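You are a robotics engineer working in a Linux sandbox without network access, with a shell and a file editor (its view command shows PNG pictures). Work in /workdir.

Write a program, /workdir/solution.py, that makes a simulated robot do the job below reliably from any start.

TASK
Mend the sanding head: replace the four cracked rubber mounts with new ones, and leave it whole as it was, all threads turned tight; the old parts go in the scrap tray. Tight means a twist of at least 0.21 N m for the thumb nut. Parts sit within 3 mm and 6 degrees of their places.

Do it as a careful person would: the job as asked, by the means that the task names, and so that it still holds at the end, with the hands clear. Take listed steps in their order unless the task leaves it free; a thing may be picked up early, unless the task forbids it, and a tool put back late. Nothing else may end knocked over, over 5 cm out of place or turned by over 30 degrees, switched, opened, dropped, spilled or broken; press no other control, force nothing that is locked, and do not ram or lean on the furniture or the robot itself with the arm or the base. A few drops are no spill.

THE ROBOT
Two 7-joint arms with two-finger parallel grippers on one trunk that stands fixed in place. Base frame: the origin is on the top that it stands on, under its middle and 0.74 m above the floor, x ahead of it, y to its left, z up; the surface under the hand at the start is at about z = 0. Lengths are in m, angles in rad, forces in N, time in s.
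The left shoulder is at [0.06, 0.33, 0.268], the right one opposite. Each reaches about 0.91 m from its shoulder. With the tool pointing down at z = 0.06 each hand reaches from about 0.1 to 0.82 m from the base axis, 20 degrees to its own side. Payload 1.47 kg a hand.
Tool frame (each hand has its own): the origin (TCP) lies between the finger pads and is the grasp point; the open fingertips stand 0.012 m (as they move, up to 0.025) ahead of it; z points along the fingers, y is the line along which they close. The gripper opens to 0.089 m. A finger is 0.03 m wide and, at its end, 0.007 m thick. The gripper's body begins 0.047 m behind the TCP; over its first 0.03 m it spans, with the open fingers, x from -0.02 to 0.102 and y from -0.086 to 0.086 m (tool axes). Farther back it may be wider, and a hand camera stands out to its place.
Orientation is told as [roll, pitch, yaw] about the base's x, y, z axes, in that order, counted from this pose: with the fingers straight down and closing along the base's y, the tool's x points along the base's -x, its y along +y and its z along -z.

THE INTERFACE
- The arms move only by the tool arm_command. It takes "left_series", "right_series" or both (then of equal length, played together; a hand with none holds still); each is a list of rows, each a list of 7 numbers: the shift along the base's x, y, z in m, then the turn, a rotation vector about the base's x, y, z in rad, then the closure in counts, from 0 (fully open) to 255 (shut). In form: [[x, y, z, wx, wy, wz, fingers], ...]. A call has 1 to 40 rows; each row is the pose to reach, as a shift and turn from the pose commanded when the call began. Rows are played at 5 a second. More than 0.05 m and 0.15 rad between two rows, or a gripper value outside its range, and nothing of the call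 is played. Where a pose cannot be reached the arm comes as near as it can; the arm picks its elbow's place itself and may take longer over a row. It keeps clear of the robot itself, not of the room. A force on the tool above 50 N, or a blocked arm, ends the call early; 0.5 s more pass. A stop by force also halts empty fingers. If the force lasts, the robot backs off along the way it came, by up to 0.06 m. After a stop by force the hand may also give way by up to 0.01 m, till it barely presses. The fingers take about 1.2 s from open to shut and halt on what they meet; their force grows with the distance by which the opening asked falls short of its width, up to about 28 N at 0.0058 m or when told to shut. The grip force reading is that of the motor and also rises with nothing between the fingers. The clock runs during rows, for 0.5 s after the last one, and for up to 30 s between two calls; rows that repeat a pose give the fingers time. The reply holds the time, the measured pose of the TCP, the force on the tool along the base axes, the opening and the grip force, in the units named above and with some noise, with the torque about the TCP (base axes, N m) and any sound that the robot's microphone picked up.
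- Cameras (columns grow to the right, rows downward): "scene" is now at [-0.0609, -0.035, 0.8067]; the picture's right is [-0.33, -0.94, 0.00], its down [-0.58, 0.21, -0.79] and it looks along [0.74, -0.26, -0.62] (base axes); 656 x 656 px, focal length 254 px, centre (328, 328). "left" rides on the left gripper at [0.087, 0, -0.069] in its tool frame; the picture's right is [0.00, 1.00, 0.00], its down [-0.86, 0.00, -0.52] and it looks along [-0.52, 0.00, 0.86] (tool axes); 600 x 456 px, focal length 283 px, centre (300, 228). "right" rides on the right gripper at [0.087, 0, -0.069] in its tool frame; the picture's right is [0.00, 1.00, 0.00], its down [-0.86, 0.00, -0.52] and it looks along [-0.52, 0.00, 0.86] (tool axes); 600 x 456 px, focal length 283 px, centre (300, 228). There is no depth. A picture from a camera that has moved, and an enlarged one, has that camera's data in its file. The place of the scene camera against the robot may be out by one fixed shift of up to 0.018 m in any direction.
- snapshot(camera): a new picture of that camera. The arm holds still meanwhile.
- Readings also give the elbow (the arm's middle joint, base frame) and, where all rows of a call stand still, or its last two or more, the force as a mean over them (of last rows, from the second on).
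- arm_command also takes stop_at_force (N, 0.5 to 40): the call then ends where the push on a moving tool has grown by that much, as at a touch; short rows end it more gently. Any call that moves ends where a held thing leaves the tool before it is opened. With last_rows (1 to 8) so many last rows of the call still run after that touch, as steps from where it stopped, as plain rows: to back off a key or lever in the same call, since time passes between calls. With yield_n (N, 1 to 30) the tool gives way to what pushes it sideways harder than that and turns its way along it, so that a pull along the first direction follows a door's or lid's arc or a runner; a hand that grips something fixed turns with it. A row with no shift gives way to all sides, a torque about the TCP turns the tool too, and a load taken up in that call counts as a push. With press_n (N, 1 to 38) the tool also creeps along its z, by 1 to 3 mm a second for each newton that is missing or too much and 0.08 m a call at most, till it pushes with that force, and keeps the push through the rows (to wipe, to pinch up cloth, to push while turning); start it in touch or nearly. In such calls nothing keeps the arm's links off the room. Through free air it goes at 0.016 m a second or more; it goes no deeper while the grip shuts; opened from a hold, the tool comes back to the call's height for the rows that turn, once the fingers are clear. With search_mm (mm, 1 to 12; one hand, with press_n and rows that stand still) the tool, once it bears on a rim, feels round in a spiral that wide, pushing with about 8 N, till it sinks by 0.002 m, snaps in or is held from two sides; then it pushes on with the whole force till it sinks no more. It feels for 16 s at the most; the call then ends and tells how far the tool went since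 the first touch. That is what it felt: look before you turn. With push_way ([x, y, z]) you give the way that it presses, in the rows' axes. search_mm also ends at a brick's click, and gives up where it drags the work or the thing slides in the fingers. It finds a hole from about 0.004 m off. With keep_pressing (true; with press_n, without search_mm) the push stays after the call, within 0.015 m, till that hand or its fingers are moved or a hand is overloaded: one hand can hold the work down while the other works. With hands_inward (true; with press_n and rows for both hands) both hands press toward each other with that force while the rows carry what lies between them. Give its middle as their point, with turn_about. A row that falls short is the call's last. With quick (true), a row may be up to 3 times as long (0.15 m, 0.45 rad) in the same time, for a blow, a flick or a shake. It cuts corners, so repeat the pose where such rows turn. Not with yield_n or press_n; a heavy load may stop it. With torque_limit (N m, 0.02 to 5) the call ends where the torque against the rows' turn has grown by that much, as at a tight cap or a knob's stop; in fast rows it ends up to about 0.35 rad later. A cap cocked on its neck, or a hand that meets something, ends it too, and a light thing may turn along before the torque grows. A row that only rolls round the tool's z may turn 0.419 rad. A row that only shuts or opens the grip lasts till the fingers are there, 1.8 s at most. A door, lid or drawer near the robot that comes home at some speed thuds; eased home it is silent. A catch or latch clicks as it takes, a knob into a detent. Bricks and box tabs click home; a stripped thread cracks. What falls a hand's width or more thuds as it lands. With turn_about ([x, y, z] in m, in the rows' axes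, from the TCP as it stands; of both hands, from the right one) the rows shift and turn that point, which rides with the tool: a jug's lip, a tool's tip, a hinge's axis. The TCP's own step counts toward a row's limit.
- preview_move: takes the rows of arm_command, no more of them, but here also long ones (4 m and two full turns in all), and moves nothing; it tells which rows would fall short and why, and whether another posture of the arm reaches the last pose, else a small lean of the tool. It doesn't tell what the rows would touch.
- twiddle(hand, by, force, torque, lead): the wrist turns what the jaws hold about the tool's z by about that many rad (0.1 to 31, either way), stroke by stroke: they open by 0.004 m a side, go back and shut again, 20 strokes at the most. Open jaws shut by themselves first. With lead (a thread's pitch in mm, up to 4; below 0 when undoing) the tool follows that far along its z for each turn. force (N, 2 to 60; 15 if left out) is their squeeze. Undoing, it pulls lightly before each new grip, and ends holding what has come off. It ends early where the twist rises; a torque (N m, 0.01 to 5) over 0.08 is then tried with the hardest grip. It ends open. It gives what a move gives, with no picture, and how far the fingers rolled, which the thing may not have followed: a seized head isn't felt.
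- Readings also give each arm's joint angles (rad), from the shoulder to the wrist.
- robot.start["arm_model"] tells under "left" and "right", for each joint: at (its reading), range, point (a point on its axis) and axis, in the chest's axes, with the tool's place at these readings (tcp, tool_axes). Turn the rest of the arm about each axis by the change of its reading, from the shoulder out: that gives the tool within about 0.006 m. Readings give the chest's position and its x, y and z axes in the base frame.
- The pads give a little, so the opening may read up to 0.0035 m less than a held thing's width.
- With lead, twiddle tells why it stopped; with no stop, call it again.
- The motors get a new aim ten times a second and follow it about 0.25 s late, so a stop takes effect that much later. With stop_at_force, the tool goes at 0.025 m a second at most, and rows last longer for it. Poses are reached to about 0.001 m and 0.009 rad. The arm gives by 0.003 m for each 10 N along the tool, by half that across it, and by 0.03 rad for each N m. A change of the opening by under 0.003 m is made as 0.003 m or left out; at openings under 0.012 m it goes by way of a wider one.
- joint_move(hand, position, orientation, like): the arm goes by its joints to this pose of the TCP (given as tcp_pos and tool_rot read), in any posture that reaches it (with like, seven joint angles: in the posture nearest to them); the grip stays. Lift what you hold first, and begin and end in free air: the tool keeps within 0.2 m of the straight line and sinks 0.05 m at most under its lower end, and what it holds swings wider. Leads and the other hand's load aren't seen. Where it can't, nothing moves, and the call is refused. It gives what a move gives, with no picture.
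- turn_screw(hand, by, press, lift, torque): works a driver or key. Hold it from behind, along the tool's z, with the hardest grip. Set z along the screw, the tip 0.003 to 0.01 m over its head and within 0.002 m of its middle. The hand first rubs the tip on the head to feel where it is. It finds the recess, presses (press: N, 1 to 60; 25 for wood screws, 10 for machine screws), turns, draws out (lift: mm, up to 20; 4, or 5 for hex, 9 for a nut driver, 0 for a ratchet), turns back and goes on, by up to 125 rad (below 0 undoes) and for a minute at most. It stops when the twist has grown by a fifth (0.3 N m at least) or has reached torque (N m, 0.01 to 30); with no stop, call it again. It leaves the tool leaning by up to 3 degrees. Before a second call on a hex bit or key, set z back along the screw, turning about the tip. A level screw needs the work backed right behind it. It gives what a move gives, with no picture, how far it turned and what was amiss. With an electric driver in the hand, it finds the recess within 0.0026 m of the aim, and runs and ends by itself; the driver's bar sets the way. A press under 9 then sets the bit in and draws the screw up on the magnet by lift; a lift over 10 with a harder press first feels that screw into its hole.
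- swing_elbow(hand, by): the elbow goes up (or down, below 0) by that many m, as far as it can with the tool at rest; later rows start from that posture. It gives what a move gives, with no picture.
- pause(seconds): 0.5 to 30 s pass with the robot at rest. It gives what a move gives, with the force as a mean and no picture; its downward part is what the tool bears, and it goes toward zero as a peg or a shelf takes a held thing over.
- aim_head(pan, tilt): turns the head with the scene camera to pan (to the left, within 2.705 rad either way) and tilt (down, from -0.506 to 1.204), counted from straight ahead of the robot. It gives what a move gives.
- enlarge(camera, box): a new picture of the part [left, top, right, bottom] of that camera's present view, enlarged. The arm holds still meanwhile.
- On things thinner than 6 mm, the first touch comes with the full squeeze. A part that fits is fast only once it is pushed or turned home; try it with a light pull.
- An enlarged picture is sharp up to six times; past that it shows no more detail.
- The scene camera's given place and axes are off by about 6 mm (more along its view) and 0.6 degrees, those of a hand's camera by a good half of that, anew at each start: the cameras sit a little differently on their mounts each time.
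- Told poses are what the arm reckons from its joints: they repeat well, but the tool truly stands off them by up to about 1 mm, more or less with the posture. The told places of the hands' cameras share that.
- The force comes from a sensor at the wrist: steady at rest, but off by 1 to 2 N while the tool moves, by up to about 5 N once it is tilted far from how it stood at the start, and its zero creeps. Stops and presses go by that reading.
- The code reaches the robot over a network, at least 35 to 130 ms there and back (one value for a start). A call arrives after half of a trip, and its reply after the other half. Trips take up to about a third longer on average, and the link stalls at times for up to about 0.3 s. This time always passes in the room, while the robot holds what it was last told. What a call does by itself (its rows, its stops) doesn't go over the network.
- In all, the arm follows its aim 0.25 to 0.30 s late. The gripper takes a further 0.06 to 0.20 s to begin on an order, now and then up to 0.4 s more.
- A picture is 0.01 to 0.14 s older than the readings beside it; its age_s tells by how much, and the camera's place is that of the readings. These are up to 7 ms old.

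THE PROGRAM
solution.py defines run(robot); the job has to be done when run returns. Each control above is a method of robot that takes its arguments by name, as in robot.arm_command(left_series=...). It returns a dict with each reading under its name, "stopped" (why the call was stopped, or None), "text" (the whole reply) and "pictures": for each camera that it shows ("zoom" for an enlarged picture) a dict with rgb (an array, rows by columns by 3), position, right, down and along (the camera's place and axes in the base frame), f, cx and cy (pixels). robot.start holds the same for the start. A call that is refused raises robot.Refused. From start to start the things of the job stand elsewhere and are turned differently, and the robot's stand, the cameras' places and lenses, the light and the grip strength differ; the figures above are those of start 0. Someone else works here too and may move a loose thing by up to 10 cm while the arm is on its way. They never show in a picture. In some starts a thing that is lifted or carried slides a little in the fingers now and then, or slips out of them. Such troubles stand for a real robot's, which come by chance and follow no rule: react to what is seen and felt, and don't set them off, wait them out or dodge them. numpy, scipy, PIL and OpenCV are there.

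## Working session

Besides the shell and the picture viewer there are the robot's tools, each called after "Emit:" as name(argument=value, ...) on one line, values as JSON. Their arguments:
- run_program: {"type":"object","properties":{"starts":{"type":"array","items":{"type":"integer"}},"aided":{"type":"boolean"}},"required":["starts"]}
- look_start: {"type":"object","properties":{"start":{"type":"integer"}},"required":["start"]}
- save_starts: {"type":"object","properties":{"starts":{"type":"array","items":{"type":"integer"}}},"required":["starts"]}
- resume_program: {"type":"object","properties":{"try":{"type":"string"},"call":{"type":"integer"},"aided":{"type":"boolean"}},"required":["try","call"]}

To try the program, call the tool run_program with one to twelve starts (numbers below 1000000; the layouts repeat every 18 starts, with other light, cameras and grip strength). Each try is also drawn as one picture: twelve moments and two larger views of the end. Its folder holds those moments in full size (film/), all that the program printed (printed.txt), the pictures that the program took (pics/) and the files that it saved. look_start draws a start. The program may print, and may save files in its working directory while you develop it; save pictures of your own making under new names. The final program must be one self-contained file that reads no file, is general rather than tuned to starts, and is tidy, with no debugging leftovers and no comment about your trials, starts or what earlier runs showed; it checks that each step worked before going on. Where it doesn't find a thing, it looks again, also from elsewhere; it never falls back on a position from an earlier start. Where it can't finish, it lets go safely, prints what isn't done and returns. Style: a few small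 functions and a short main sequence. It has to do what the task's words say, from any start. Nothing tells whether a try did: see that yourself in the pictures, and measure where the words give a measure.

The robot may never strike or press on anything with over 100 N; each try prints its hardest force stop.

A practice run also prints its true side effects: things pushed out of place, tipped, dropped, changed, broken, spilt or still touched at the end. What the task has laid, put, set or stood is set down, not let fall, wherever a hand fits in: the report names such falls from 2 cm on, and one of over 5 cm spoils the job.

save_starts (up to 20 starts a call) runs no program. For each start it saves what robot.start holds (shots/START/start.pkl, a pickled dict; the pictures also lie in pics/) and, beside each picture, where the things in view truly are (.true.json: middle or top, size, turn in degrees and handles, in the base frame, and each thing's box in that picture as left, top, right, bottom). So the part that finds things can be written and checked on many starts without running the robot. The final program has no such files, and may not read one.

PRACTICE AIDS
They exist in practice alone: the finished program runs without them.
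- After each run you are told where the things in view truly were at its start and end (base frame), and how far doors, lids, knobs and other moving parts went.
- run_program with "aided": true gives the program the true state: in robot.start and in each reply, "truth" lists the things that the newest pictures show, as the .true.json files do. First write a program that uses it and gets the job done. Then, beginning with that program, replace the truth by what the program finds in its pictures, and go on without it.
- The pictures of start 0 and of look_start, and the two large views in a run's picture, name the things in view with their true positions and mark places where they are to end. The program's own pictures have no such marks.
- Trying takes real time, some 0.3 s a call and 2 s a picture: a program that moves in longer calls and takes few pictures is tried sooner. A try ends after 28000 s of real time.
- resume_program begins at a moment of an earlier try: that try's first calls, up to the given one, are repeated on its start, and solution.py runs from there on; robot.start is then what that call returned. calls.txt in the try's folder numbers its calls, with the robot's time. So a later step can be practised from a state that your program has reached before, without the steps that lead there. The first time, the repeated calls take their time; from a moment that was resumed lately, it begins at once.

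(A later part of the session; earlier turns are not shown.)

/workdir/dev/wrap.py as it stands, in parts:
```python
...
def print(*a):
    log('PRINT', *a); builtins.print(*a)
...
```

Emit:
run_program(starts=[0,1,5,6,8,17], aided=true)

```text
start 0: the program ran to its end; ended at 694 s after 361 calls; force stops 0; side effects: none; picture: runs/037_start0/film.png
truly, at the start (base frame, m): new rubber mount middle [0.39, -0.343, 0.028], turned -35.0 degrees; new rubber mount middle [0.416, -0.307, 0.028], turned -35.0 degrees; new rubber mount middle [0.442, -0.27, 0.028], turned -35.0 degrees; new rubber mount middle [0.469, -0.233, 0.028], turned -35.0 degrees; pad plate middle [0.506, -0.414, 0.109], turned -45.0 degrees; sanding pad middle [0.506, -0.414, 0.124], turned -45.0 degrees; cracked rubber mount middle [0.449, -0.383, 0.092], turned -45.0 degrees; cracked rubber mount middle [0.474, -0.357, 0.092], turned -45.0 degrees; cracked rubber mount middle [0.537, -0.47, 0.092], turned -45.0 degrees; scrap tray top [0.667, -0.493, 0.004], turned 127.0 degrees; spares block middle [0.413, -0.277, 0.008], turned -35.0 degrees; leaflet middle [0.743, -0.223, 0.133], turned -38.0 degrees; scrap tray middle [0.667, -0.493, 0.015], turned 127.0 degrees
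truly, at the end (base frame, m): new rubber mount middle [0.4, -0.339, 0.023], turned -65.0 degrees; new rubber mount middle [0.398, -0.309, 0.024], turned -83.0 degrees; new rubber mount middle [0.562, -0.445, 0.092], turned -57.0 degrees; new rubber mount middle [0.475, -0.357, 0.092], turned -59.0 degrees; pad plate middle [0.524, -0.616, 0.005], turned -45.0 degrees; thick washer middle [0.269, -0.064, 0.003], turned 45.0 degrees; thumb nut middle [0.333, -0.17, 0.006], turned -32.0 degrees; sanding pad middle [0.363, -0.478, 0.017], turned -45.0 degrees; cracked rubber mount middle [0.63, -0.495, 0.022], turned 125.0 degrees; scrap tray top [0.667, -0.493, 0.004], turned 127.0 degrees; spares block middle [0.413, -0.277, 0.008], turned -35.0 degrees; leaflet middle [0.743, -0.223, 0.133], turned -38.0 degrees; scrap tray middle [0.667, -0.493, 0.015], turned 127.0 degrees
Stopped: the new mount could not be brought to its place. Not done: fit new mounts,  nothing

start 1: the program ran to its end; ended at 852 s after 479 calls; force stops 0; side effects: none; picture: runs/037_start1/film.png
truly, at the start (base frame, m): new rubber mount middle [0.467, 0.289, 0.028], turned 52.0 degrees; new rubber mount middle [0.432, 0.317, 0.028], turned 52.0 degrees; new rubber mount middle [0.396, 0.345, 0.028], turned 52.0 degrees; new rubber mount middle [0.361, 0.372, 0.028], turned 52.0 degrees; pad plate middle [0.484, 0.435, 0.109], turned 45.0 degrees; sanding pad middle [0.484, 0.435, 0.124], turned 45.0 degrees; cracked rubber mount middle [0.453, 0.378, 0.092], turned 45.0 degrees; cracked rubber mount middle [0.428, 0.404, 0.092], turned 45.0 degrees; cracked rubber mount middle [0.515, 0.492, 0.092], turned 45.0 degrees; scrap tray top [0.656, 0.525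, 0.004], turned 38.0 degrees; leaflet middle [0.371, 0.578, 0.133], turned 46.0 degrees; leaflet middle [-0.006, 0.459, 0.811], turned 45.0 degrees
truly, at the end (base frame, m): new rubber mount middle [0.467, 0.289, 0.028], turned 52.0 degrees; new rubber mount middle [0.432, 0.317, 0.028], turned 52.0 degrees; new rubber mount middle [0.396, 0.345, 0.028], turned 52.0 degrees; new rubber mount middle [0.361, 0.372, 0.028], turned 52.0 degrees; pad plate middle [0.655, 0.357, 0.005], turned 45.0 degrees; thick washer middle [0.548, 0.272, 0.003], turned 18.0 degrees; thumb nut middle [0.506, 0.209, 0.006], turned -27.0 degrees; sanding pad middle [0.357, 0.145, 0.017], turned -45.0 degrees; cracked rubber mount middle [0.453, 0.378, 0.092], turned 45.0 degrees; cracked rubber mount middle [0.523, 0.428, 0.088], turned 149.0 degrees; cracked rubber mount middle [0.541, 0.466, 0.092], turned 45.0 degrees; cracked rubber mount middle [0.69, 0.514, 0.022], turned -30.0 degrees; scrap tray top [0.656, 0.525, 0.004], turned 38.0 degrees; leaflet middle [0.371, 0.578, 0.133], turned 46.0 degrees; scrap tray middle [0.656, 0.525, 0.015], turned 38.0 degrees; spares block middle [0.401, 0.315, 0.008], turned 52.0 degrees
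Stopped: the lying mount could not be brought to its place. Not done: scrap old mounts, fit new mounts,  nothing

start 5: the program ran to its end; ended at 686 s after 361 calls; force stops 0; side effects: mount old1 was dropped, not set down; picture: runs/037_start5/film.png
truly, at the start (base frame, m): new rubber mount middle [0.351, -0.393, 0.028], turned -40.0 degrees; new rubber mount middle [0.38, -0.359, 0.028], turned -40.0 degrees; new rubber mount middle [0.409, -0.325, 0.028], turned -40.0 degrees; new rubber mount middle [0.438, -0.291, 0.028], turned -40.0 degrees; pad plate middle [0.506, -0.414, 0.109], turned -45.0 degrees; sanding pad middle [0.506, -0.414, 0.124], turned -45.0 degrees; cracked rubber mount middle [0.449, -0.383, 0.092], turned -45.0 degrees; cracked rubber mount middle [0.474, -0.357, 0.092], turned -45.0 degrees; scrap tray top [0.617, -0.55, 0.004], turned -52.0 degrees; spares block middle [0.379, -0.329, 0.008], turned -40.0 degrees; leaflet middle [0.529, 0.077, 0.811], turned -45.0 degrees
truly, at the end (base frame, m): new rubber mount middle [0.351, -0.393, 0.028], turned -40.0 degrees; new rubber mount middle [0.38, -0.359, 0.028], turned -40.0 degrees; new rubber mount middle [0.409, -0.325, 0.028], turned -40.0 degrees; new rubber mount middle [0.438, -0.291, 0.028], turned -40.0 degrees; pad plate middle [0.449, -0.562, 0.005], turned -45.0 degrees; thick washer middle [0.343, -0.477, 0.003], turned -18.0 degrees; thumb nut middle [0.26, -0.117, 0.006], turned -33.0 degrees; sanding pad middle [0.323, -0.201, 0.017], turned 45.0 degrees; cracked rubber mount middle [0.449, -0.383, 0.092], turned -45.0 degrees; cracked rubber mount middle [0.535, -0.352, 0.012], turned -103.0 degrees; cracked rubber mount middle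 [0.537, -0.47, 0.092], turned -45.0 degrees; cracked rubber mount middle [0.628, -0.516, 0.022], turned 45.0 degrees; scrap tray top [0.617, -0.55, 0.004], turned -52.0 degrees; walnut panel middle [0.803, -0.576, 0.047], turned -45.0 degrees; walnut panel middle [0.767, -0.612, 0.047], turned -45.0 degrees; walnut panel middle [0.732, -0.647, 0.047], turned -45.0 degrees
Stopped: the old mount could not be brought to its place. Not done: scrap old mounts, fit new mounts,  nothing

start 6: the program ran to its end; ended at 957 s after 615 calls; force stops 0; side effects: none; picture: runs/037_start6/film.png
truly, at the start (base frame, m): new rubber mount middle [0.495, 0.246, 0.028], turned 46.0 degrees; new rubber mount middle [0.463, 0.277, 0.028], turned 46.0 degrees; new rubber mount middle [0.43, 0.308, 0.028], turned 46.0 degrees; new rubber mount middle [0.398, 0.339, 0.028], turned 46.0 degrees; pad plate middle [0.484, 0.435, 0.109], turned 45.0 degrees; sanding pad middle [0.484, 0.435, 0.124], turned 45.0 degrees; cracked rubber mount middle [0.453, 0.378, 0.092], turned 45.0 degrees; scrap tray top [0.634, 0.426, 0.004], turned -22.0 degrees; spares block middle [0.433, 0.278, 0.008], turned 46.0 degrees; leaflet middle [0.327, 0.689, 0.133], turned 59.0 degrees
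truly, at the end (base frame, m): new rubber mount middle [0.495, 0.246, 0.028], turned 46.0 degrees; new rubber mount middle [0.463, 0.277, 0.028], turned 46.0 degrees; new rubber mount middle [0.439, 0.35, 0.008], turned 0.0 degrees; new rubber mount middle [0.398, 0.339, 0.028], turned 46.0 degrees; pad plate middle [0.538, 0.623, 0.005], turned -45.0 degrees; thick washer middle [0.57, 0.293, 0.003], turned 18.0 degrees; thumb nut middle [0.294, 0.06, 0.006], turned 3.0 degrees; sanding pad middle [0.368, 0.156, 0.017], turned -45.0 degrees; spares block middle [0.433, 0.278, 0.008], turned 46.0 degrees; leaflet middle [0.327, 0.689, 0.133], turned 59.0 degrees
Stopped: the new mount could not be brought to its place. Not done: fit new mounts,  nothing

start 8: the program ran to its end; ended at 669 s after 343 calls; force stops 0; side effects: mount old1 was dropped, not set down; picture: runs/037_start8/film.png
truly, at the start (base frame, m): new rubber mount middle [0.378, -0.437, 0.028], turned -36.0 degrees; new rubber mount middle [0.404, -0.401, 0.028], turned -36.0 degrees; new rubber mount middle [0.431, -0.364, 0.028], turned -36.0 degrees; new rubber mount middle [0.457, -0.328, 0.028], turned -36.0 degrees; pad plate middle [0.541, -0.449, 0.109], turned -45.0 degrees; sanding pad middle [0.541, -0.449, 0.124], turned -45.0 degrees; cracked rubber mount middle [0.484, -0.418, 0.092], turned -45.0 degrees; cracked rubber mount middle [0.572, -0.506, 0.092], turned -45.0 degrees; scrap tray top [0.46, -0.563, 0.004], turned -124.0 degrees; spares block middle [0.401, -0.371, 0.008], turned -36.0 degrees; scrap tray middle [0.46, -0.563, 0.015], turned -124.0 degrees; leaflet middle [0.699, -0.292, 0.133], turned -48.0 degrees
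truly, at the end (base frame, m): new rubber mount middle [0.378, -0.437, 0.028], turned -36.0 degrees; new rubber mount middle [0.404, -0.401, 0.028], turned -36.0 degrees; new rubber mount middle [0.431, -0.364, 0.028], turned -36.0 degrees; new rubber mount middle [0.457, -0.328, 0.028], turned -36.0 degrees; pad plate middle [0.602, -0.65, 0.005], turned 45.0 degrees; thick washer middle [0.336, -0.514, 0.003], turned -45.0 degrees; thumb nut middle [0.261, -0.056, 0.006], turned -124.0 degrees; sanding pad middle [0.345, -0.205, 0.017], turned 45.0 degrees; cracked rubber mount middle [0.484, -0.418, 0.092], turned -45.0 degrees; cracked rubber mount middle [0.451, -0.584, 0.012], turned -154.0 degrees; cracked rubber mount middle [0.303, -0.121, 0.008], turned 45.0 degrees; scrap tray top [0.46, -0.563, 0.004], turned -124.0 degrees; spares block middle [0.401, -0.371, 0.008], turned -36.0 degrees; leaflet middle [0.699, -0.292, 0.133], turned -48.0 degrees
Stopped: the place for the lying mount is not clear. Not done: scrap old mounts, fit new mounts,  nothing

start 17: the program ran to its end; ended at 749 s after 375 calls; force stops 0; side effects: mount old1 was dropped, not set down; picture: runs/037_start17/film.png
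truly, at the start (base frame, m): new rubber mount middle [0.342, -0.409, 0.028], turned -29.0 degrees; new rubber mount middle [0.364, -0.369, 0.028], turned -29.0 degrees; new rubber mount middle [0.386, -0.33, 0.028], turned -29.0 degrees; new rubber mount middle [0.407, -0.291, 0.028], turned -29.0 degrees; pad plate middle [0.506, -0.414, 0.109], turned -45.0 degrees; sanding pad middle [0.506, -0.414, 0.124], turned -45.0 degrees; cracked rubber mount middle [0.449, -0.383, 0.092], turned -45.0 degrees; cracked rubber mount middle [0.537, -0.47, 0.092], turned -45.0 degrees; scrap tray top [0.571, -0.571, 0.004], turned 29.0 degrees; spares block middle [0.357, -0.34, 0.008], turned -29.0 degrees; leaflet middle [0.733, -0.256, 0.133], turned -34.0 degrees; scrap tray middle [0.571, -0.571, 0.015], turned 29.0 degrees
truly, at the end (base frame, m): new rubber mount middle [0.342, -0.409, 0.028], turned -29.0 degrees; new rubber mount middle [0.364, -0.369, 0.028], turned -29.0 degrees; new rubber mount middle [0.386, -0.33, 0.028], turned -29.0 degrees; new rubber mount middle [0.407, -0.291, 0.028], turned -29.0 degrees; thumb nut middle [0.311, -0.022, 0.006], turned 39.0 degrees; sanding pad middle [0.342, -0.138, 0.017], turned 45.0 degrees; cracked rubber mount middle [0.449, -0.383, 0.092], turned -45.0 degrees; cracked rubber mount middle [0.503, -0.3, 0.008], turned 9.0 degrees; cracked rubber mount middle [0.537, -0.47, 0.092], turned -45.0 degrees; spares block middle [0.357, -0.34, 0.008], turned -29.0 degrees; leaflet middle [0.733, -0.256, 0.133], turned -34.0 degrees; scrap tray middle [0.571, -0.571, 0.015], turned 29.0 degrees; walnut panel middle [0.803, -0.576, 0.047], turned -45.0 degrees
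Stopped: the lying mount could not be brought to its place. Not done: scrap old mounts, fit new mounts,  nothing
```

```bash
cd /workdir; python3 ev.py 037 34 | cut -c1-170
```

```text
== 037_start0 END calls 361 real 407 t=694.2 searches 0 homes 2 err mean 0.8
    142 DROP old mount row 2 of 4
    143 RAISE Lost the old mount is not in the fingers in pick
    144 SEARCH mount
    167 spot mount score 0.65 share 1.00 err [ 0.4 -1.1] yaw 0.0 tilt 0 moved 26.0
    167 FOUND mount [ 0.4744 -0.3591  0.11  ] err [ 0.4 -1.1] yaw 0.0 tilt 0
    173 RIGHT old mount [ 0.4744 -0.3591  0.1093]
    177 righted old mount [ 0.4739 -0.358   0.1033]
    201 DELIVERED old mount
    254 DROP new mount row 2 of 4
    255 [pick new mount] w=0.0235 heard: thud
    255 RAISE Lost the new mount is not in the fingers in pick
    282 DELIVERED new mount
    322 DROP new mount row 2 of 4
    323 RAISE Lost the new mount is not in the fingers in pick
    330 NOSPOT new mount score 0.17 share 0.42 err [-3.4 -0.2] yaw 0.0 tilt 87 moved 0.0
    330 RAISE Lost the new mount is not where it was left in pick
    337 NOSPOT new mount score 0.15 share 0.31 err [-3.6 -0. ] yaw 0.0 tilt 87 moved 0.0
    337 RAISE Lost the new mount is not where it was left in pick
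    344 NOSPOT new mount score 0.21 share 0.40 err [-3.4  0.1] yaw 0.0 tilt 87 moved 0.0
    344 RAISE Lost the new mount is not where it was left in pick
    351 NOSPOT new mount score 0.35 share 0.31 err [-3.7 -0. ] yaw 0.0 tilt 87 moved 0.0
    351 RAISE Lost the new mount is not where it was left in pick
    358 NOSPOT new mount score 0.19 share 0.48 err [-3.4  0.3] yaw 0.0 tilt 87 moved 0.0
    358 RAISE Lost the new mount is not where it was left in pick
    359 RAISE Unfinished the new mount could not be brought to its place in transfer
    359 PRINT Stopped: the new mount could not be brought to its place. Not done: fit new mounts,  nothing
== 037_start1 END calls 479 real 494 t=851.8 searches 0 homes 0 err mean 1.0
    182 DROP old mount row 0 of 6
    183 RAISE Lost the old mount is not in the fingers in spot
    184 SEARCH mount
    209 spot mount score 0.61 share 0.33 err [-1.4 -2.3] yaw -0.0 tilt 90 moved 7.9
    209 FOUND mount [0.5216 0.4257 0.11  ] err [-1.4 -2.3] yaw -0.0 tilt 90
    216 RIGHT old mount [0.5216 0.4257 0.0947]
    220 NOSPOT old mount score 0.23 share 0.65 err [-0.4 -2.3] yaw -0.0 tilt 90 moved 0.0
    227 righted lying mount [0.5221 0.4284 0.0947]
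    236 RAISE Lost the lying mount is not where it was seen in pick
    237 SEARCH mount
    263 spot mount score 0.62 share 0.35 err [-1.4 -1.8] yaw 0.0 tilt 90 moved 9.0
    263 FOUND mount [0.5206 0.4262 0.11  ] err [-1.4 -1.8] yaw 0.0 tilt 90
    272 RIGHT lying mount [0.5206 0.4262 0.0948]
    279 NOSPOT old mount score 0.18 share 0.94 err [-1.4 -1.8] yaw 0.0 tilt 90 moved 0.0
    287 righted lying mount [0.5222 0.4285 0.0948]
    296 RAISE Lost the lying mount is not where it was seen in pick
    297 SEARCH mount
    323 spot mount score 0.63 share 0.31 err [-0.6 -1.8] yaw 0.0 tilt 90 moved 10.0
    323 FOUND mount [0.5214 0.4262 0.11  ] err [-0.6 -1.8] yaw 0.0 tilt 90
    332 RIGHT lying mount [0.5214 0.4262 0.0948]
    339 NOSPOT old mount score 0.21 share 0.85 err [-0.6 -1.8] yaw 0.0 tilt 90 moved 0.0
    347 righted lying mount [0.5225 0.4283 0.0948]
    356 RAISE Lost the lying mount is not where it was seen in pick
    357 SEARCH mount
    383 spot mount score 0.62 share 0.35 err [-0.7 -1.8] yaw 0.0 tilt 90 moved 8.5
    383 FOUND mount [0.5213 0.4262 0.11  ] err [-0.7 -1.8] yaw 0.0 tilt 90
    392 RIGHT lying mount [0.5213 0.4262 0.0946]
    399 NOSPOT old mount score 0.23 share 0.79 err [-1.7 -1.8] yaw 0.0 tilt 90 moved 0.0
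    407 righted lying mount [0.5226 0.4282 0.0946]
    416 RAISE Lost the lying mount is not where it was seen in pick
    417 SEARCH mount
    443 spot mount score 0.61 share 0.35 err [-1.7 -2. ] yaw 0.0 tilt 90 moved 8.7
    443 FOUND mount [0.5213 0.426  0.11  ] err [-1.7 -2. ] yaw 0.0 tilt 90
== 037_start5 END calls 361 real 410 t=685.4 searches 0 homes 0 err mean 13.3
    140 DROP old mount row 2 of 11
    141 [pick old mount] w=0.0235 heard: thud
    141 RAISE Lost the old mount is not in the fingers in spot
    142 SEARCH mount
    168 NOSPOT mount score 0.50 share 0.08 err [124.2 -88.1] yaw -0.0 tilt 0 moved 38.5
    171 spot mount score 0.56 share 0.19 err [-5.2 -1.2] yaw -0.0 tilt 112 moved 2.2
    171 FOUND mount [ 0.5298 -0.3532  0.03  ] err [-5.2 -1.2] yaw -0.0 tilt 112
    177 RIGHT old mount [ 0.5298 -0.3532  0.039 ]
    181 NOSPOT old mount score 0.13 share 0.31 err [-5.2 -1.2] yaw -0.0 tilt 112 moved 0.0
    184 NOSPOT lying mount score 0.59 share 0.19 err [-0.5 -1.5] yaw 22.2 tilt 112 moved 4.7
    184 RAISE Lost the old mount cannot be made out in right_mount
    185 SEARCH mount
    212 NOSPOT mount score 0.50 share 0.23 err [100.4 -60.1] yaw -0.0 tilt 0 moved 7.5
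    215 spot mount score 0.58 share 0.17 err [-5.7 -2. ] yaw -0.0 tilt 112 moved 2.4
    215 FOUND mount [ 0.5293 -0.354   0.03  ] err [-5.7 -2. ] yaw -0.0 tilt 112
    221 RIGHT old mount [ 0.5293 -0.354   0.0393]
    225 NOSPOT old mount score 0.04 share 0.31 err [-5.7 -2. ] yaw -0.0 tilt 112 moved 0.0
    228 NOSPOT lying mount score 0.57 share 0.19 err [-0.7 -0.8] yaw 23.0 tilt 112 moved 5.1
    228 RAISE Lost the old mount cannot be made out in right_mount
    229 SEARCH mount
    257 NOSPOT mount score 0.51 share 0.10 err [125.7 -87.8] yaw -0.0 tilt 0 moved 38.5
    260 spot mount score 0.56 share 0.15 err [-6.2 -0.9] yaw -0.0 tilt 112 moved 3.2
    260 FOUND mount [ 0.5288 -0.3529  0.03  ] err [-6.2 -0.9] yaw -0.0 tilt 112
    266 RIGHT old mount [ 0.5288 -0.3529  0.0222]
    270 NOSPOT old mount score 0.26 share 0.35 err [-6.2 -0.9] yaw -0.0 tilt 112 moved 0.0
    273 spot lying mount score 0.66 share 0.31 err [ 0.7 -0. ] yaw 26.6 tilt 112 moved 7.0
    273 righted lying mount [ 0.5357 -0.352   0.0222]
    276 NOSPOT lying mount score 0.62 share 0.40 err [ 1.1 -1.4] yaw 25.0 tilt 112 moved 1.4
    276 RAISE Lost the lying mount is not where it was left in pick
    277 SEARCH mount
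    304 NOSPOT mount score 0.48 share 0.08 err [132.5 -89.1] yaw -0.0 tilt 0 moved 42.6
    307 spot mount score 0.53 share 0.23 err [-3.8 -1.9] yaw 0.0 tilt 112 moved 2.3
    307 FOUND mount [ 0.5312 -0.3539  0.03  ] err [-3.8 -1.9] yaw 0.0 tilt 112
== 037_start6 END calls 615 real 545 t=957.2 searches 0 homes 0 err mean 1.3
    175 DROP old mount row 0 of 2
    176 RAISE Lost the old mount is not in the fingers in pick
    177 SEARCH mount
    208 NOSPOT mount score 0.28 share 0.33 err [-1.2 -6.5] yaw -0.0 tilt 0 moved 17.5
    214 spot mount score 0.68 share 1.00 err [-0.1  0.7] yaw -0.0 tilt 0 moved 27.8
    214 FOUND mount [0.4279 0.4047 0.11  ] err [-0.1  0.7] yaw -0.0 tilt 0
    221 RIGHT old mount [0.4279 0.4047 0.1092]
    226 righted old mount [0.4274 0.404  0.1032]
    251 DELIVERED old mount
    314 DROP new mount row 1 of 4
    315 RAISE Lost the new mount is not in the fingers in pick
    319 SEARCH mount
    348 NOSPOT mount score 0.00 share 0.00 err [64.4 47.5] yaw -0.0 tilt 90 moved 0.0
    351 spot mount score 0.68 share 0.46 err [-0.4 -3.4] yaw -0.0 tilt 90 moved 8.5
    351 FOUND mount [0.4386 0.3466 0.03  ] err [-0.4 -3.4] yaw -0.0 tilt 90
    358 RIGHT new mount [0.4386 0.3466 0.0793]
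    362 NOSPOT new mount score 0.00 share 0.00 err [-0.4 -3.4] yaw -0.0 tilt 90 moved 0.0
    368 NOSPOT lying mount score 0.49 share 0.16 err [-0.6 -2.5] yaw 2.4 tilt 90 moved 0.9
    368 RAISE Lost the new mount cannot be made out in right_mount
    372 SEARCH mount
    404 spot mount score 0.62 share 0.35 err [-0.2 -4.5] yaw -0.0 tilt 90 moved 17.7
    404 FOUND mount [0.4388 0.3455 0.03  ] err [-0.2 -4.5] yaw -0.0 tilt 90
    413 RIGHT new mount [0.4388 0.3455 0.079 ]
    418 NOSPOT new mount score 0.00 share 0.00 err [-0.2 -4.5] yaw -0.0 tilt 90 moved 0.0
    425 NOSPOT lying mount score 0.52 share 0.01 err [ 0.1 -4.3] yaw 7.7 tilt 90 moved 0.4
    425 RAISE Lost the new mount cannot be made out in right_mount
    430 SEARCH mount
    459 NOSPOT mount score 0.00 share 0.00 err [65.5 48.7] yaw -0.0 tilt 90 moved 0.0
    462 spot mount score 0.68 share 0.44 err [-0.6 -3.4] yaw -0.0 tilt 90 moved 8.4
    462 FOUND mount [0.4384 0.3466 0.03  ] err [-0.6 -3.4] yaw -0.0 tilt 90
    469 RIGHT new mount [0.4384 0.3466 0.0794]
    473 NOSPOT new mount score 0.00 share 0.00 err [-0.6 -3.4] yaw -0.0 tilt 90 moved 0.0
    479 NOSPOT lying mount score 0.51 share 0.28 err [-0.7 -4.6] yaw 2.4 tilt 90 moved 1.2
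== 037_start8 END calls 343 real 395 t=669.4 searches 0 homes 0 err mean 1.8
    43 [set_down pad] w=0.0172 stopped in row 1 (right hand): the held thing left the tool; the commanded pose is now the measured one
    43 RAISE Lost the pad is not in the fingers in set_down
    44 SEARCH pad
    64 spot pad score 0.85 share 0.51 err [1.4 2.1] yaw 0.2 tilt 13 moved 1.3
    64 FOUND pad [ 0.5434 -0.4449  0.148 ] err [1.4 2.1] yaw 0.2 tilt 13
    73 spot pad score 0.84 share 0.52 err [1.8 1.5] yaw 0.2 tilt 12 moved 0.7
    76 spot pad score 0.84 share 0.54 err [1.2 1.7] yaw 0.2 tilt 12 moved 0.6
    187 DROP old mount row 0 of 2
    188 [set_down old mount] w=0.0236 heard: thud
    188 RAISE Lost the old mount is not in the fingers in set_down
    189 SEARCH mount
    209 spot mount score 0.59 share 0.27 err [ 3.9 -3.3] yaw 0.0 tilt 90 moved 6.7
    209 FOUND mount [ 0.5079 -0.5843  0.03  ] err [ 3.9 -3.3] yaw 0.0 tilt 90
    215 RIGHT old mount [ 0.5079 -0.5843  0.0292]
    219 NOSPOT old mount score 0.06 share 0.31 err [ 3.9 -2.3] yaw 0.0 tilt 90 moved 0.0
    225 spot lying mount score 0.82 share 0.67 err [-0.2  0.8] yaw -0.1 tilt 90 moved 5.0
    225 righted lying mount [ 0.5038 -0.5812  0.0292]
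    233 RAISE Lost the lying mount is not in the fingers in pick
    234 SEARCH mount
    254 spot mount score 0.58 share 0.25 err [-3.3  3.8] yaw -0.0 tilt 90 moved 9.1
    254 FOUND mount [ 0.5017 -0.5772  0.03  ] err [-3.3  3.8] yaw -0.0 tilt 90
    260 RIGHT lying mount [ 0.5017 -0.5772  0.0185]
    264 NOSPOT old mount score 0.08 share 0.19 err [-3.3  3.8] yaw -0.0 tilt 90 moved 0.0
    270 spot lying mount score 0.84 share 0.66 err [0.3 0.5] yaw -0.2 tilt 90 moved 4.8
    270 righted lying mount [ 0.5053 -0.5805  0.0185]
    278 RAISE Lost the lying mount is not where it was seen in pick
    279 SEARCH mount
    300 spot mount score 0.58 share 0.29 err [-2.9  3.8] yaw -0.0 tilt 90 moved 8.7
    300 FOUND mount [ 0.5021 -0.5772  0.03  ] err [-2.9  3.8] yaw -0.0 tilt 90
    306 RIGHT lying mount [ 0.5021 -0.5772  0.0183]
    310 NOSPOT old mount score 0.07 share 0.31 err [-2.9  3.8] yaw -0.0 tilt 90 moved 0.0
    316 spot lying mount score 0.86 share 0.66 err [0.1 0.7] yaw 0.2 tilt 90 moved 4.3
    316 righted lying mount [ 0.5051 -0.5803  0.0183]
== 037_start17 END calls 375 real 430 t=748.6 searches 0 homes 0 err mean 1.5
    139 DROP old mount row 1 of 2
    140 [pick old mount] w=0.0237 heard: thud
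    140 RAISE Lost the old mount is not in the fingers in pick
    141 SEARCH mount
    161 spot mount score 0.61 share 0.31 err [ 0.4 -3.1] yaw 0.0 tilt 90 moved 7.1
    161 FOUND mount [ 0.5024 -0.3031  0.03  ] err [ 0.4 -3.1] yaw 0.0 tilt 90
    168 RIGHT old mount [ 0.5024 -0.3031  0.015 ]
    172 NOSPOT old mount score 0.07 share 0.60 err [-0.6 -3.1] yaw 0.0 tilt 90 moved 0.0
    178 spot lying mount score 0.85 share 0.67 err [1. 1.] yaw 0.0 tilt 90 moved 4.5
    178 righted lying mount [ 0.504 -0.299  0.015]
    186 RAISE Lost the lying mount is not where it was seen in pick
    187 SEARCH mount
    207 spot mount score 0.62 share 0.27 err [ 0.7 -3.3] yaw -0.0 tilt 90 moved 8.3
    207 FOUND mount [ 0.5037 -0.3033  0.03  ] err [ 0.7 -3.3] yaw -0.0 tilt 90
    213 RIGHT lying mount [ 0.5037 -0.3033  0.018 ]
    217 NOSPOT old mount score 0.06 share 0.23 err [ 0.7 -3.3] yaw -0.0 tilt 90 moved 0.0
    223 righted lying mount [ 0.5036 -0.2996  0.018 ]
    231 RAISE Lost the lying mount is not where it was seen in pick
    232 SEARCH mount
    255 spot mount score 0.62 share 0.23 err [ 1.5 -3.9] yaw -0.0 tilt 90 moved 14.8
    255 FOUND mount [ 0.5045 -0.3039  0.03  ] err [ 1.5 -3.9] yaw -0.0 tilt 90
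    262 RIGHT lying mount [ 0.5045 -0.3039  0.0146]
    266 NOSPOT old mount score 0.06 share 0.69 err [ 1.5 -3.9] yaw -0.0 tilt 90 moved 0.0
    272 spot lying mount score 0.85 share 0.65 err [0.6 0.3] yaw -0.2 tilt 90 moved 4.3
    272 righted lying mount [ 0.5036 -0.2997  0.0146]
    280 RAISE Lost the lying mount is not where it was seen in pick
    281 SEARCH mount
    301 spot mount score 0.62 share 0.31 err [-0.6  5.1] yaw -0.0 tilt 90 moved 6.4
    301 FOUND mount [ 0.5024 -0.2949  0.03  ] err [-0.6  5.1] yaw -0.0 tilt 90
    308 RIGHT lying mount [ 0.5024 -0.2949  0.0148]
    312 NOSPOT old mount score 0.11 share 0.67 err [-0.6  5.1] yaw -0.0 tilt 90 moved 0.0
    318 spot lying mount score 0.86 share 0.64 err [0.9 0.9] yaw 0.2 tilt 90 moved 4.4
    318 righted lying mount [ 0.5039 -0.2991  0.0148]
```

```bash
cd /workdir; cat f.sh; source f.sh; f 037_start17 176 187 200; echo; f 037_start1 229 236 200; echo; f 037_start8 226 234 200; grep -n "T .*cracked" runs/037_start17/log.txt | tail -3 | cut -c1-250
```

```text
f () 
{ 
    awk -v a=$2 -v b=$3 '{ if ($1 ~ /^[0-9]+$/) n=$1; if (n>=a && n<=b) print }' runs/$1/log.txt | sed -E 's/t=[0-9.]+ //; s/ +/ /g' | cut -c1-${4:-210}
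}
 176 arm_com p=[ 0.4309 -0.3102 0.1896] r=[-0.002 -0.003 -2.983] F=[ 0.1 0.1 -0.6] w=0.0 q=[ 0.1 -0.28 -0.05 2.44 -0.02 0.98 -0.09] 
 177 pause p=[ 0.431 -0.3102 0.1897] r=[-0.002 -0.001 -2.983] F=[ 0.4 0.3 -0.3] w=0.0 q=[ 0.1 -0.28 -0.05 2.45 -0.02 0.98 -0.09] 
 178 enlarge
spot lying mount score 0.85 share 0.67 err [1. 1.] yaw 0.0 tilt 90 moved 4.5
righted lying mount [ 0.504 -0.299 0.015]
pick lying mount
 179 arm_com p=[ 0.431 -0.3102 0.1897] r=[-0.002 -0.001 -2.983] F=[ 0.3 0.2 -0.5] w=0.0 q=[ 0.1 -0.28 -0.05 2.45 -0.02 0.98 -0.09] 
 180 pause p=[ 0.431 -0.3102 0.1897] r=[-0.002 -0.001 -2.983] F=[ 0.5 0.2 -0.4] w=0.0 q=[ 0.1 -0.28 -0.05 2.45 -0.02 0.98 -0.09] 
 181 enlarge
spot lying mount score 0.85 share 0.64 err [0.9 1. ] yaw -0.5 tilt 90 moved 0.1
 182 arm_com p=[ 0.5045 -0.2988 0.1895] r=[0.003 0.002 1.717] F=[ 0.1 0.8 -0.8] w=0.0 q=[-0.01 -0.04 0.08 2.19 0. 0.98 1.49] 
 183 arm_com p=[ 0.5045 -0.2988 0.1896] r=[0.003 0.002 1.717] F=[ 0. 0.3 -0.9] w=0.0301 q=[-0.01 -0.04 0.08 2.19 0. 0.98 1.49] 
 184 arm_com p=[ 0.5039 -0.2993 0.0507] r=[0.003 0.002 1.717] F=[ 0.1 0.4 -0.6] w=0.0301 q=[ 0. 0.23 0.07 2.33 -0.03 0.58 1.52] {'stop_at_force': 10} 
 185 arm_com p=[ 0.5042 -0.2989 0.0333] r=[0.003 0.002 1.717] F=[-0.7 0.1 0.4] w=0.0301 q=[ 0. 0.27 0.06 2.34 -0.04 0.54 1.52] {'stop_at_force': 6} ["stopped in row 8 (right hand): the force on the to
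 186 arm_com p=[ 0.5041 -0.2988 0.0336] r=[-0.002 -0.002 1.717] F=[-1. 0.5 0.6] w=0.0301 q=[ 0. 0.27 0.07 2.34 -0.03 0.53 1.52] {'stop_at_force': 6} ["stopped in row 3 (right hand): the force on the t
RAISE Lost the lying mount is not where it was seen in pick
 187 arm_com p=[ 0.5042 -0.2989 0.0336] r=[-0.004 -0.003 1.715] F=[-0.6 0.6 0.3] w=0.0301 q=[ 0. 0.27 0.07 2.34 -0.03 0.53 1.52] 
SEARCH mount

 229 arm_com p=[0.459 0.4645 0.1906] r=[0.002 0.002 2.625] F=[-0.6 -0.4 0.1] w=0.0 q=[-1.79 -0.58 1.31 2.24 0.62 1.15 -1.33] 
 230 pause p=[0.4588 0.4647 0.1905] r=[0.002 0.002 2.625] F=[-0.5 -0.3 0. ] w=0.0 q=[-1.79 -0.58 1.31 2.24 0.62 1.15 -1.33] 
 231 enlarge
spot lying mount score 0.84 share 0.67 err [0.4 0.5] yaw 0.7 tilt 90 moved 0.3
 232 arm_com p=[0.523 0.428 0.19 ] r=[-0.002 0. 1.044] F=[-0.6 -0.1 0.1] w=0.0 q=[-2.05 -0.22 1.78 2.09 0.25 1.02 -2.49] 
 233 arm_com p=[0.5221 0.4282 0.1898] r=[-0.002 0. 1.044] F=[-0.4 -0.4 0. ] w=0.03 q=[-2.05 -0.21 1.78 2.09 0.25 1.02 -2.49] 
 234 arm_com p=[0.5224 0.4286 0.1295] r=[-0.002 0. 1.044] F=[-0.5 -0.5 0.3] w=0.03 q=[-2.22 -0.35 1.95 2.16 0.42 0.89 -2.62] {'stop_at_force': 10} 
 235 arm_com p=[0.5226 0.4284 0.1206] r=[-0.002 0. 1.044] F=[-0.7 -0.3 0.6] w=0.03 q=[-2.24 -0.37 1.98 2.17 0.45 0.87 -2.64] {'stop_at_force': 6} ["stopped in row 6 (left hand): the force on the tool 
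 236 arm_com p=[0.5221 0.4287 0.1206] r=[0. 0. 1.044] F=[-0.9 -0.5 1.4] w=0.03 q=[-2.24 -0.37 1.98 2.17 0.45 0.87 -2.64] {'stop_at_force': 6} ["stopped in row 3 (left hand): the force on the tool chan
RAISE Lost the lying mount is not where it was seen in pick

 226 arm_com p=[ 0.5566 -0.5298 0.1895] r=[-0.002 0.004 0.764] F=[-0.7 0.2 0.2] w=0.0 q=[ 0.03 0.27 -0.45 1.84 0.13 1.06 1.9 ] 
 227 pause p=[ 0.5565 -0.5298 0.1895] r=[-0.002 0.004 0.764] F=[-0.7 0.3 0. ] w=0.0 q=[ 0.03 0.27 -0.45 1.84 0.13 1.06 1.9 ] 
 228 enlarge
spot lying mount score 0.83 share 0.69 err [-0.1 0.9] yaw -0.0 tilt 90 moved 0.2
 229 arm_com p=[ 0.5038 -0.5816 0.1899] r=[0.002 0. 2.339] F=[-0.5 0.2 -0.1] w=0.0 q=[-0.19 0.18 -0.34 1.94 0.07 1.03 0.24] 
 230 arm_com p=[ 0.5039 -0.5815 0.1902] r=[0.002 0. 2.337] F=[-0.7 0.4 -0.1] w=0.03 q=[-0.19 0.18 -0.34 1.94 0.07 1.03 0.24] 
 231 arm_com p=[ 0.5041 -0.5812 0.0643] r=[0.002 0. 2.337] F=[-0.9 0.2 0. ] w=0.03 q=[-0.22 0.38 -0.3 2.07 0.17 0.71 0.17] {'stop_at_force': 10} 
 232 arm_com p=[ 0.504 -0.5807 0.0404] r=[0.002 0. 2.337] F=[-0.6 0.1 0.1] w=0.03 q=[-0.23 0.44 -0.29 2.08 0.19 0.66 0.16] {'stop_at_force': 6} 
 233 arm_com p=[ 0.504 -0.5807 0.0405] r=[0.002 0. 2.337] F=[-0.7 0.2 0.1] w=0.0112 q=[-0.23 0.44 -0.29 2.08 0.19 0.66 0.16] 
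RAISE Lost the lying mount is not in the fingers in pick
 234 arm_com p=[ 0.504 -0.5807 0.0404] r=[0.002 0. 2.337] F=[-0.7 0.1 0.1] w=0.03 q=[-0.23 0.44 -0.29 2.08 0.19 0.66 0.16] 
 T cracked r [0.505, -0.581, 0.012] y44.0 t90
SEARCH mount
201:      T thumb nut [0.311, -0.022, 0.006] y39.0 t0; cracked r [0.502, -0.3, 0.008] y9.0 t90
221:      T cracked r [0.503, -0.3, 0.008] y9.0 t90
338:      T cracked r [0.504, -0.3, 0.008] y9.0 t90
```

```bash
cd /workdir; ls runs/037_start17/pics | tr '\n' ' ' | cut -c1-900; echo; cat mont.py
```

```text
000_left.json 000_left.png 000_right.json 000_right.png 000_scene.json 000_scene.png 006_right.json 006_right.png 009_right.json 009_right.png 013_right.json 013_right.png 017_right.json 017_right.png 020_right.json 020_right.png 024_right.json 024_right.png 027_right.json 027_right.png 031_right.json 031_right.png 035_zoom.json 035_zoom.png 038_zoom.json 038_zoom.png 042_zoom.json 042_zoom.png 146_zoom.json 146_zoom.png 156_zoom.json 156_zoom.png 170_right.json 170_right.png 173_right.json 173_right.png 177_right.json 177_right.png 180_right.json 180_right.png 183_right.json 183_right.png 186_zoom.json 186_zoom.png 198_zoom.json 198_zoom.png 201_zoom.json 201_zoom.png 204_zoom.json 204_zoom.png 208_zoom.json 208_zoom.png 219_right.json 219_right.png 223_right.json 223_right.png 226_right.json 226_right.png 229_right.json 229_right.png 232_right.json 232_right.png 235_zoom.json 235_zoom.

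import sys,cv2,numpy as np,os
out=sys.argv[1]; n=int(sys.argv[2]); sc=float(sys.argv[3]); fs=sys.argv[4:]
ims=[]
for f in fs:
    i=cv2.imread(f)
    i=cv2.resize(i,None,fx=sc,fy=sc,interpolation=cv2.INTER_AREA if sc<1 else cv2.INTER_CUBIC)
    p=f.split('/')
    cv2.putText(i,(p[-3] if len(p)>2 else '')+' '+p[-1][:-4],(3,12),0,0.4,(0,255,255),1)
    ims.append(i)
H=max(i.shape[0] for i in ims);W=max(i.shape[1] for i in ims)
rows=(len(ims)+n-1)//n
M=np.zeros((rows*H,n*W,3),np.uint8)
for k,i in enumerate(ims): M[k//n*H:k//n*H+i.shape[0],k%n*W:k%n*W+i.shape[1]]=i
cv2.imwrite(out,M)
```

```bash
cd /workdir; python3 - <<'P'
import glob
for r in ('037_start17','037_start1','037_start5','037_start6','037_start8','037_start0'):
    fs=sorted(glob.glob(f'runs/{r}/pics/*_zoom.png'))
    print(r,len(fs),[f.split('/')[-1][:3] for f in fs][-14:])
P
last() { ls runs/$1/pics/*_zoom.png | tail -$2 | head -1; }
python3 mont.py /tmp/m.png 3 0.6 runs/037_start17/pics/204_zoom.png $(last 037_start1 1) $(last 037_start5 1) $(last 037_start6 1) $(last 037_start8 1) $(last 037_start0 1)
```

```text
037_start17 31 ['298', '301', '304', '307', '334', '346', '349', '352', '355', '382', '394', '397', '400', '403']
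037_start1 30 ['374', '377', '382', '386', '420', '436', '439', '445', '449', '482', '498', '501', '507', '511']
037_start5 34 ['290', '301', '304', '307', '330', '333', '336', '339', '350', '353', '356', '379', '389', '393']
037_start6 55 ['571', '574', '578', '581', '585', '613', '617', '621', '625', '632', '636', '650', '653', '657']
037_start8 25 ['255', '258', '261', '289', '299', '302', '305', '308', '337', '347', '350', '353', '357', '367']
037_start0 34 ['318', '321', '346', '349', '361', '364', '368', '371', '375', '379', '383', '386', '390', '393']
```

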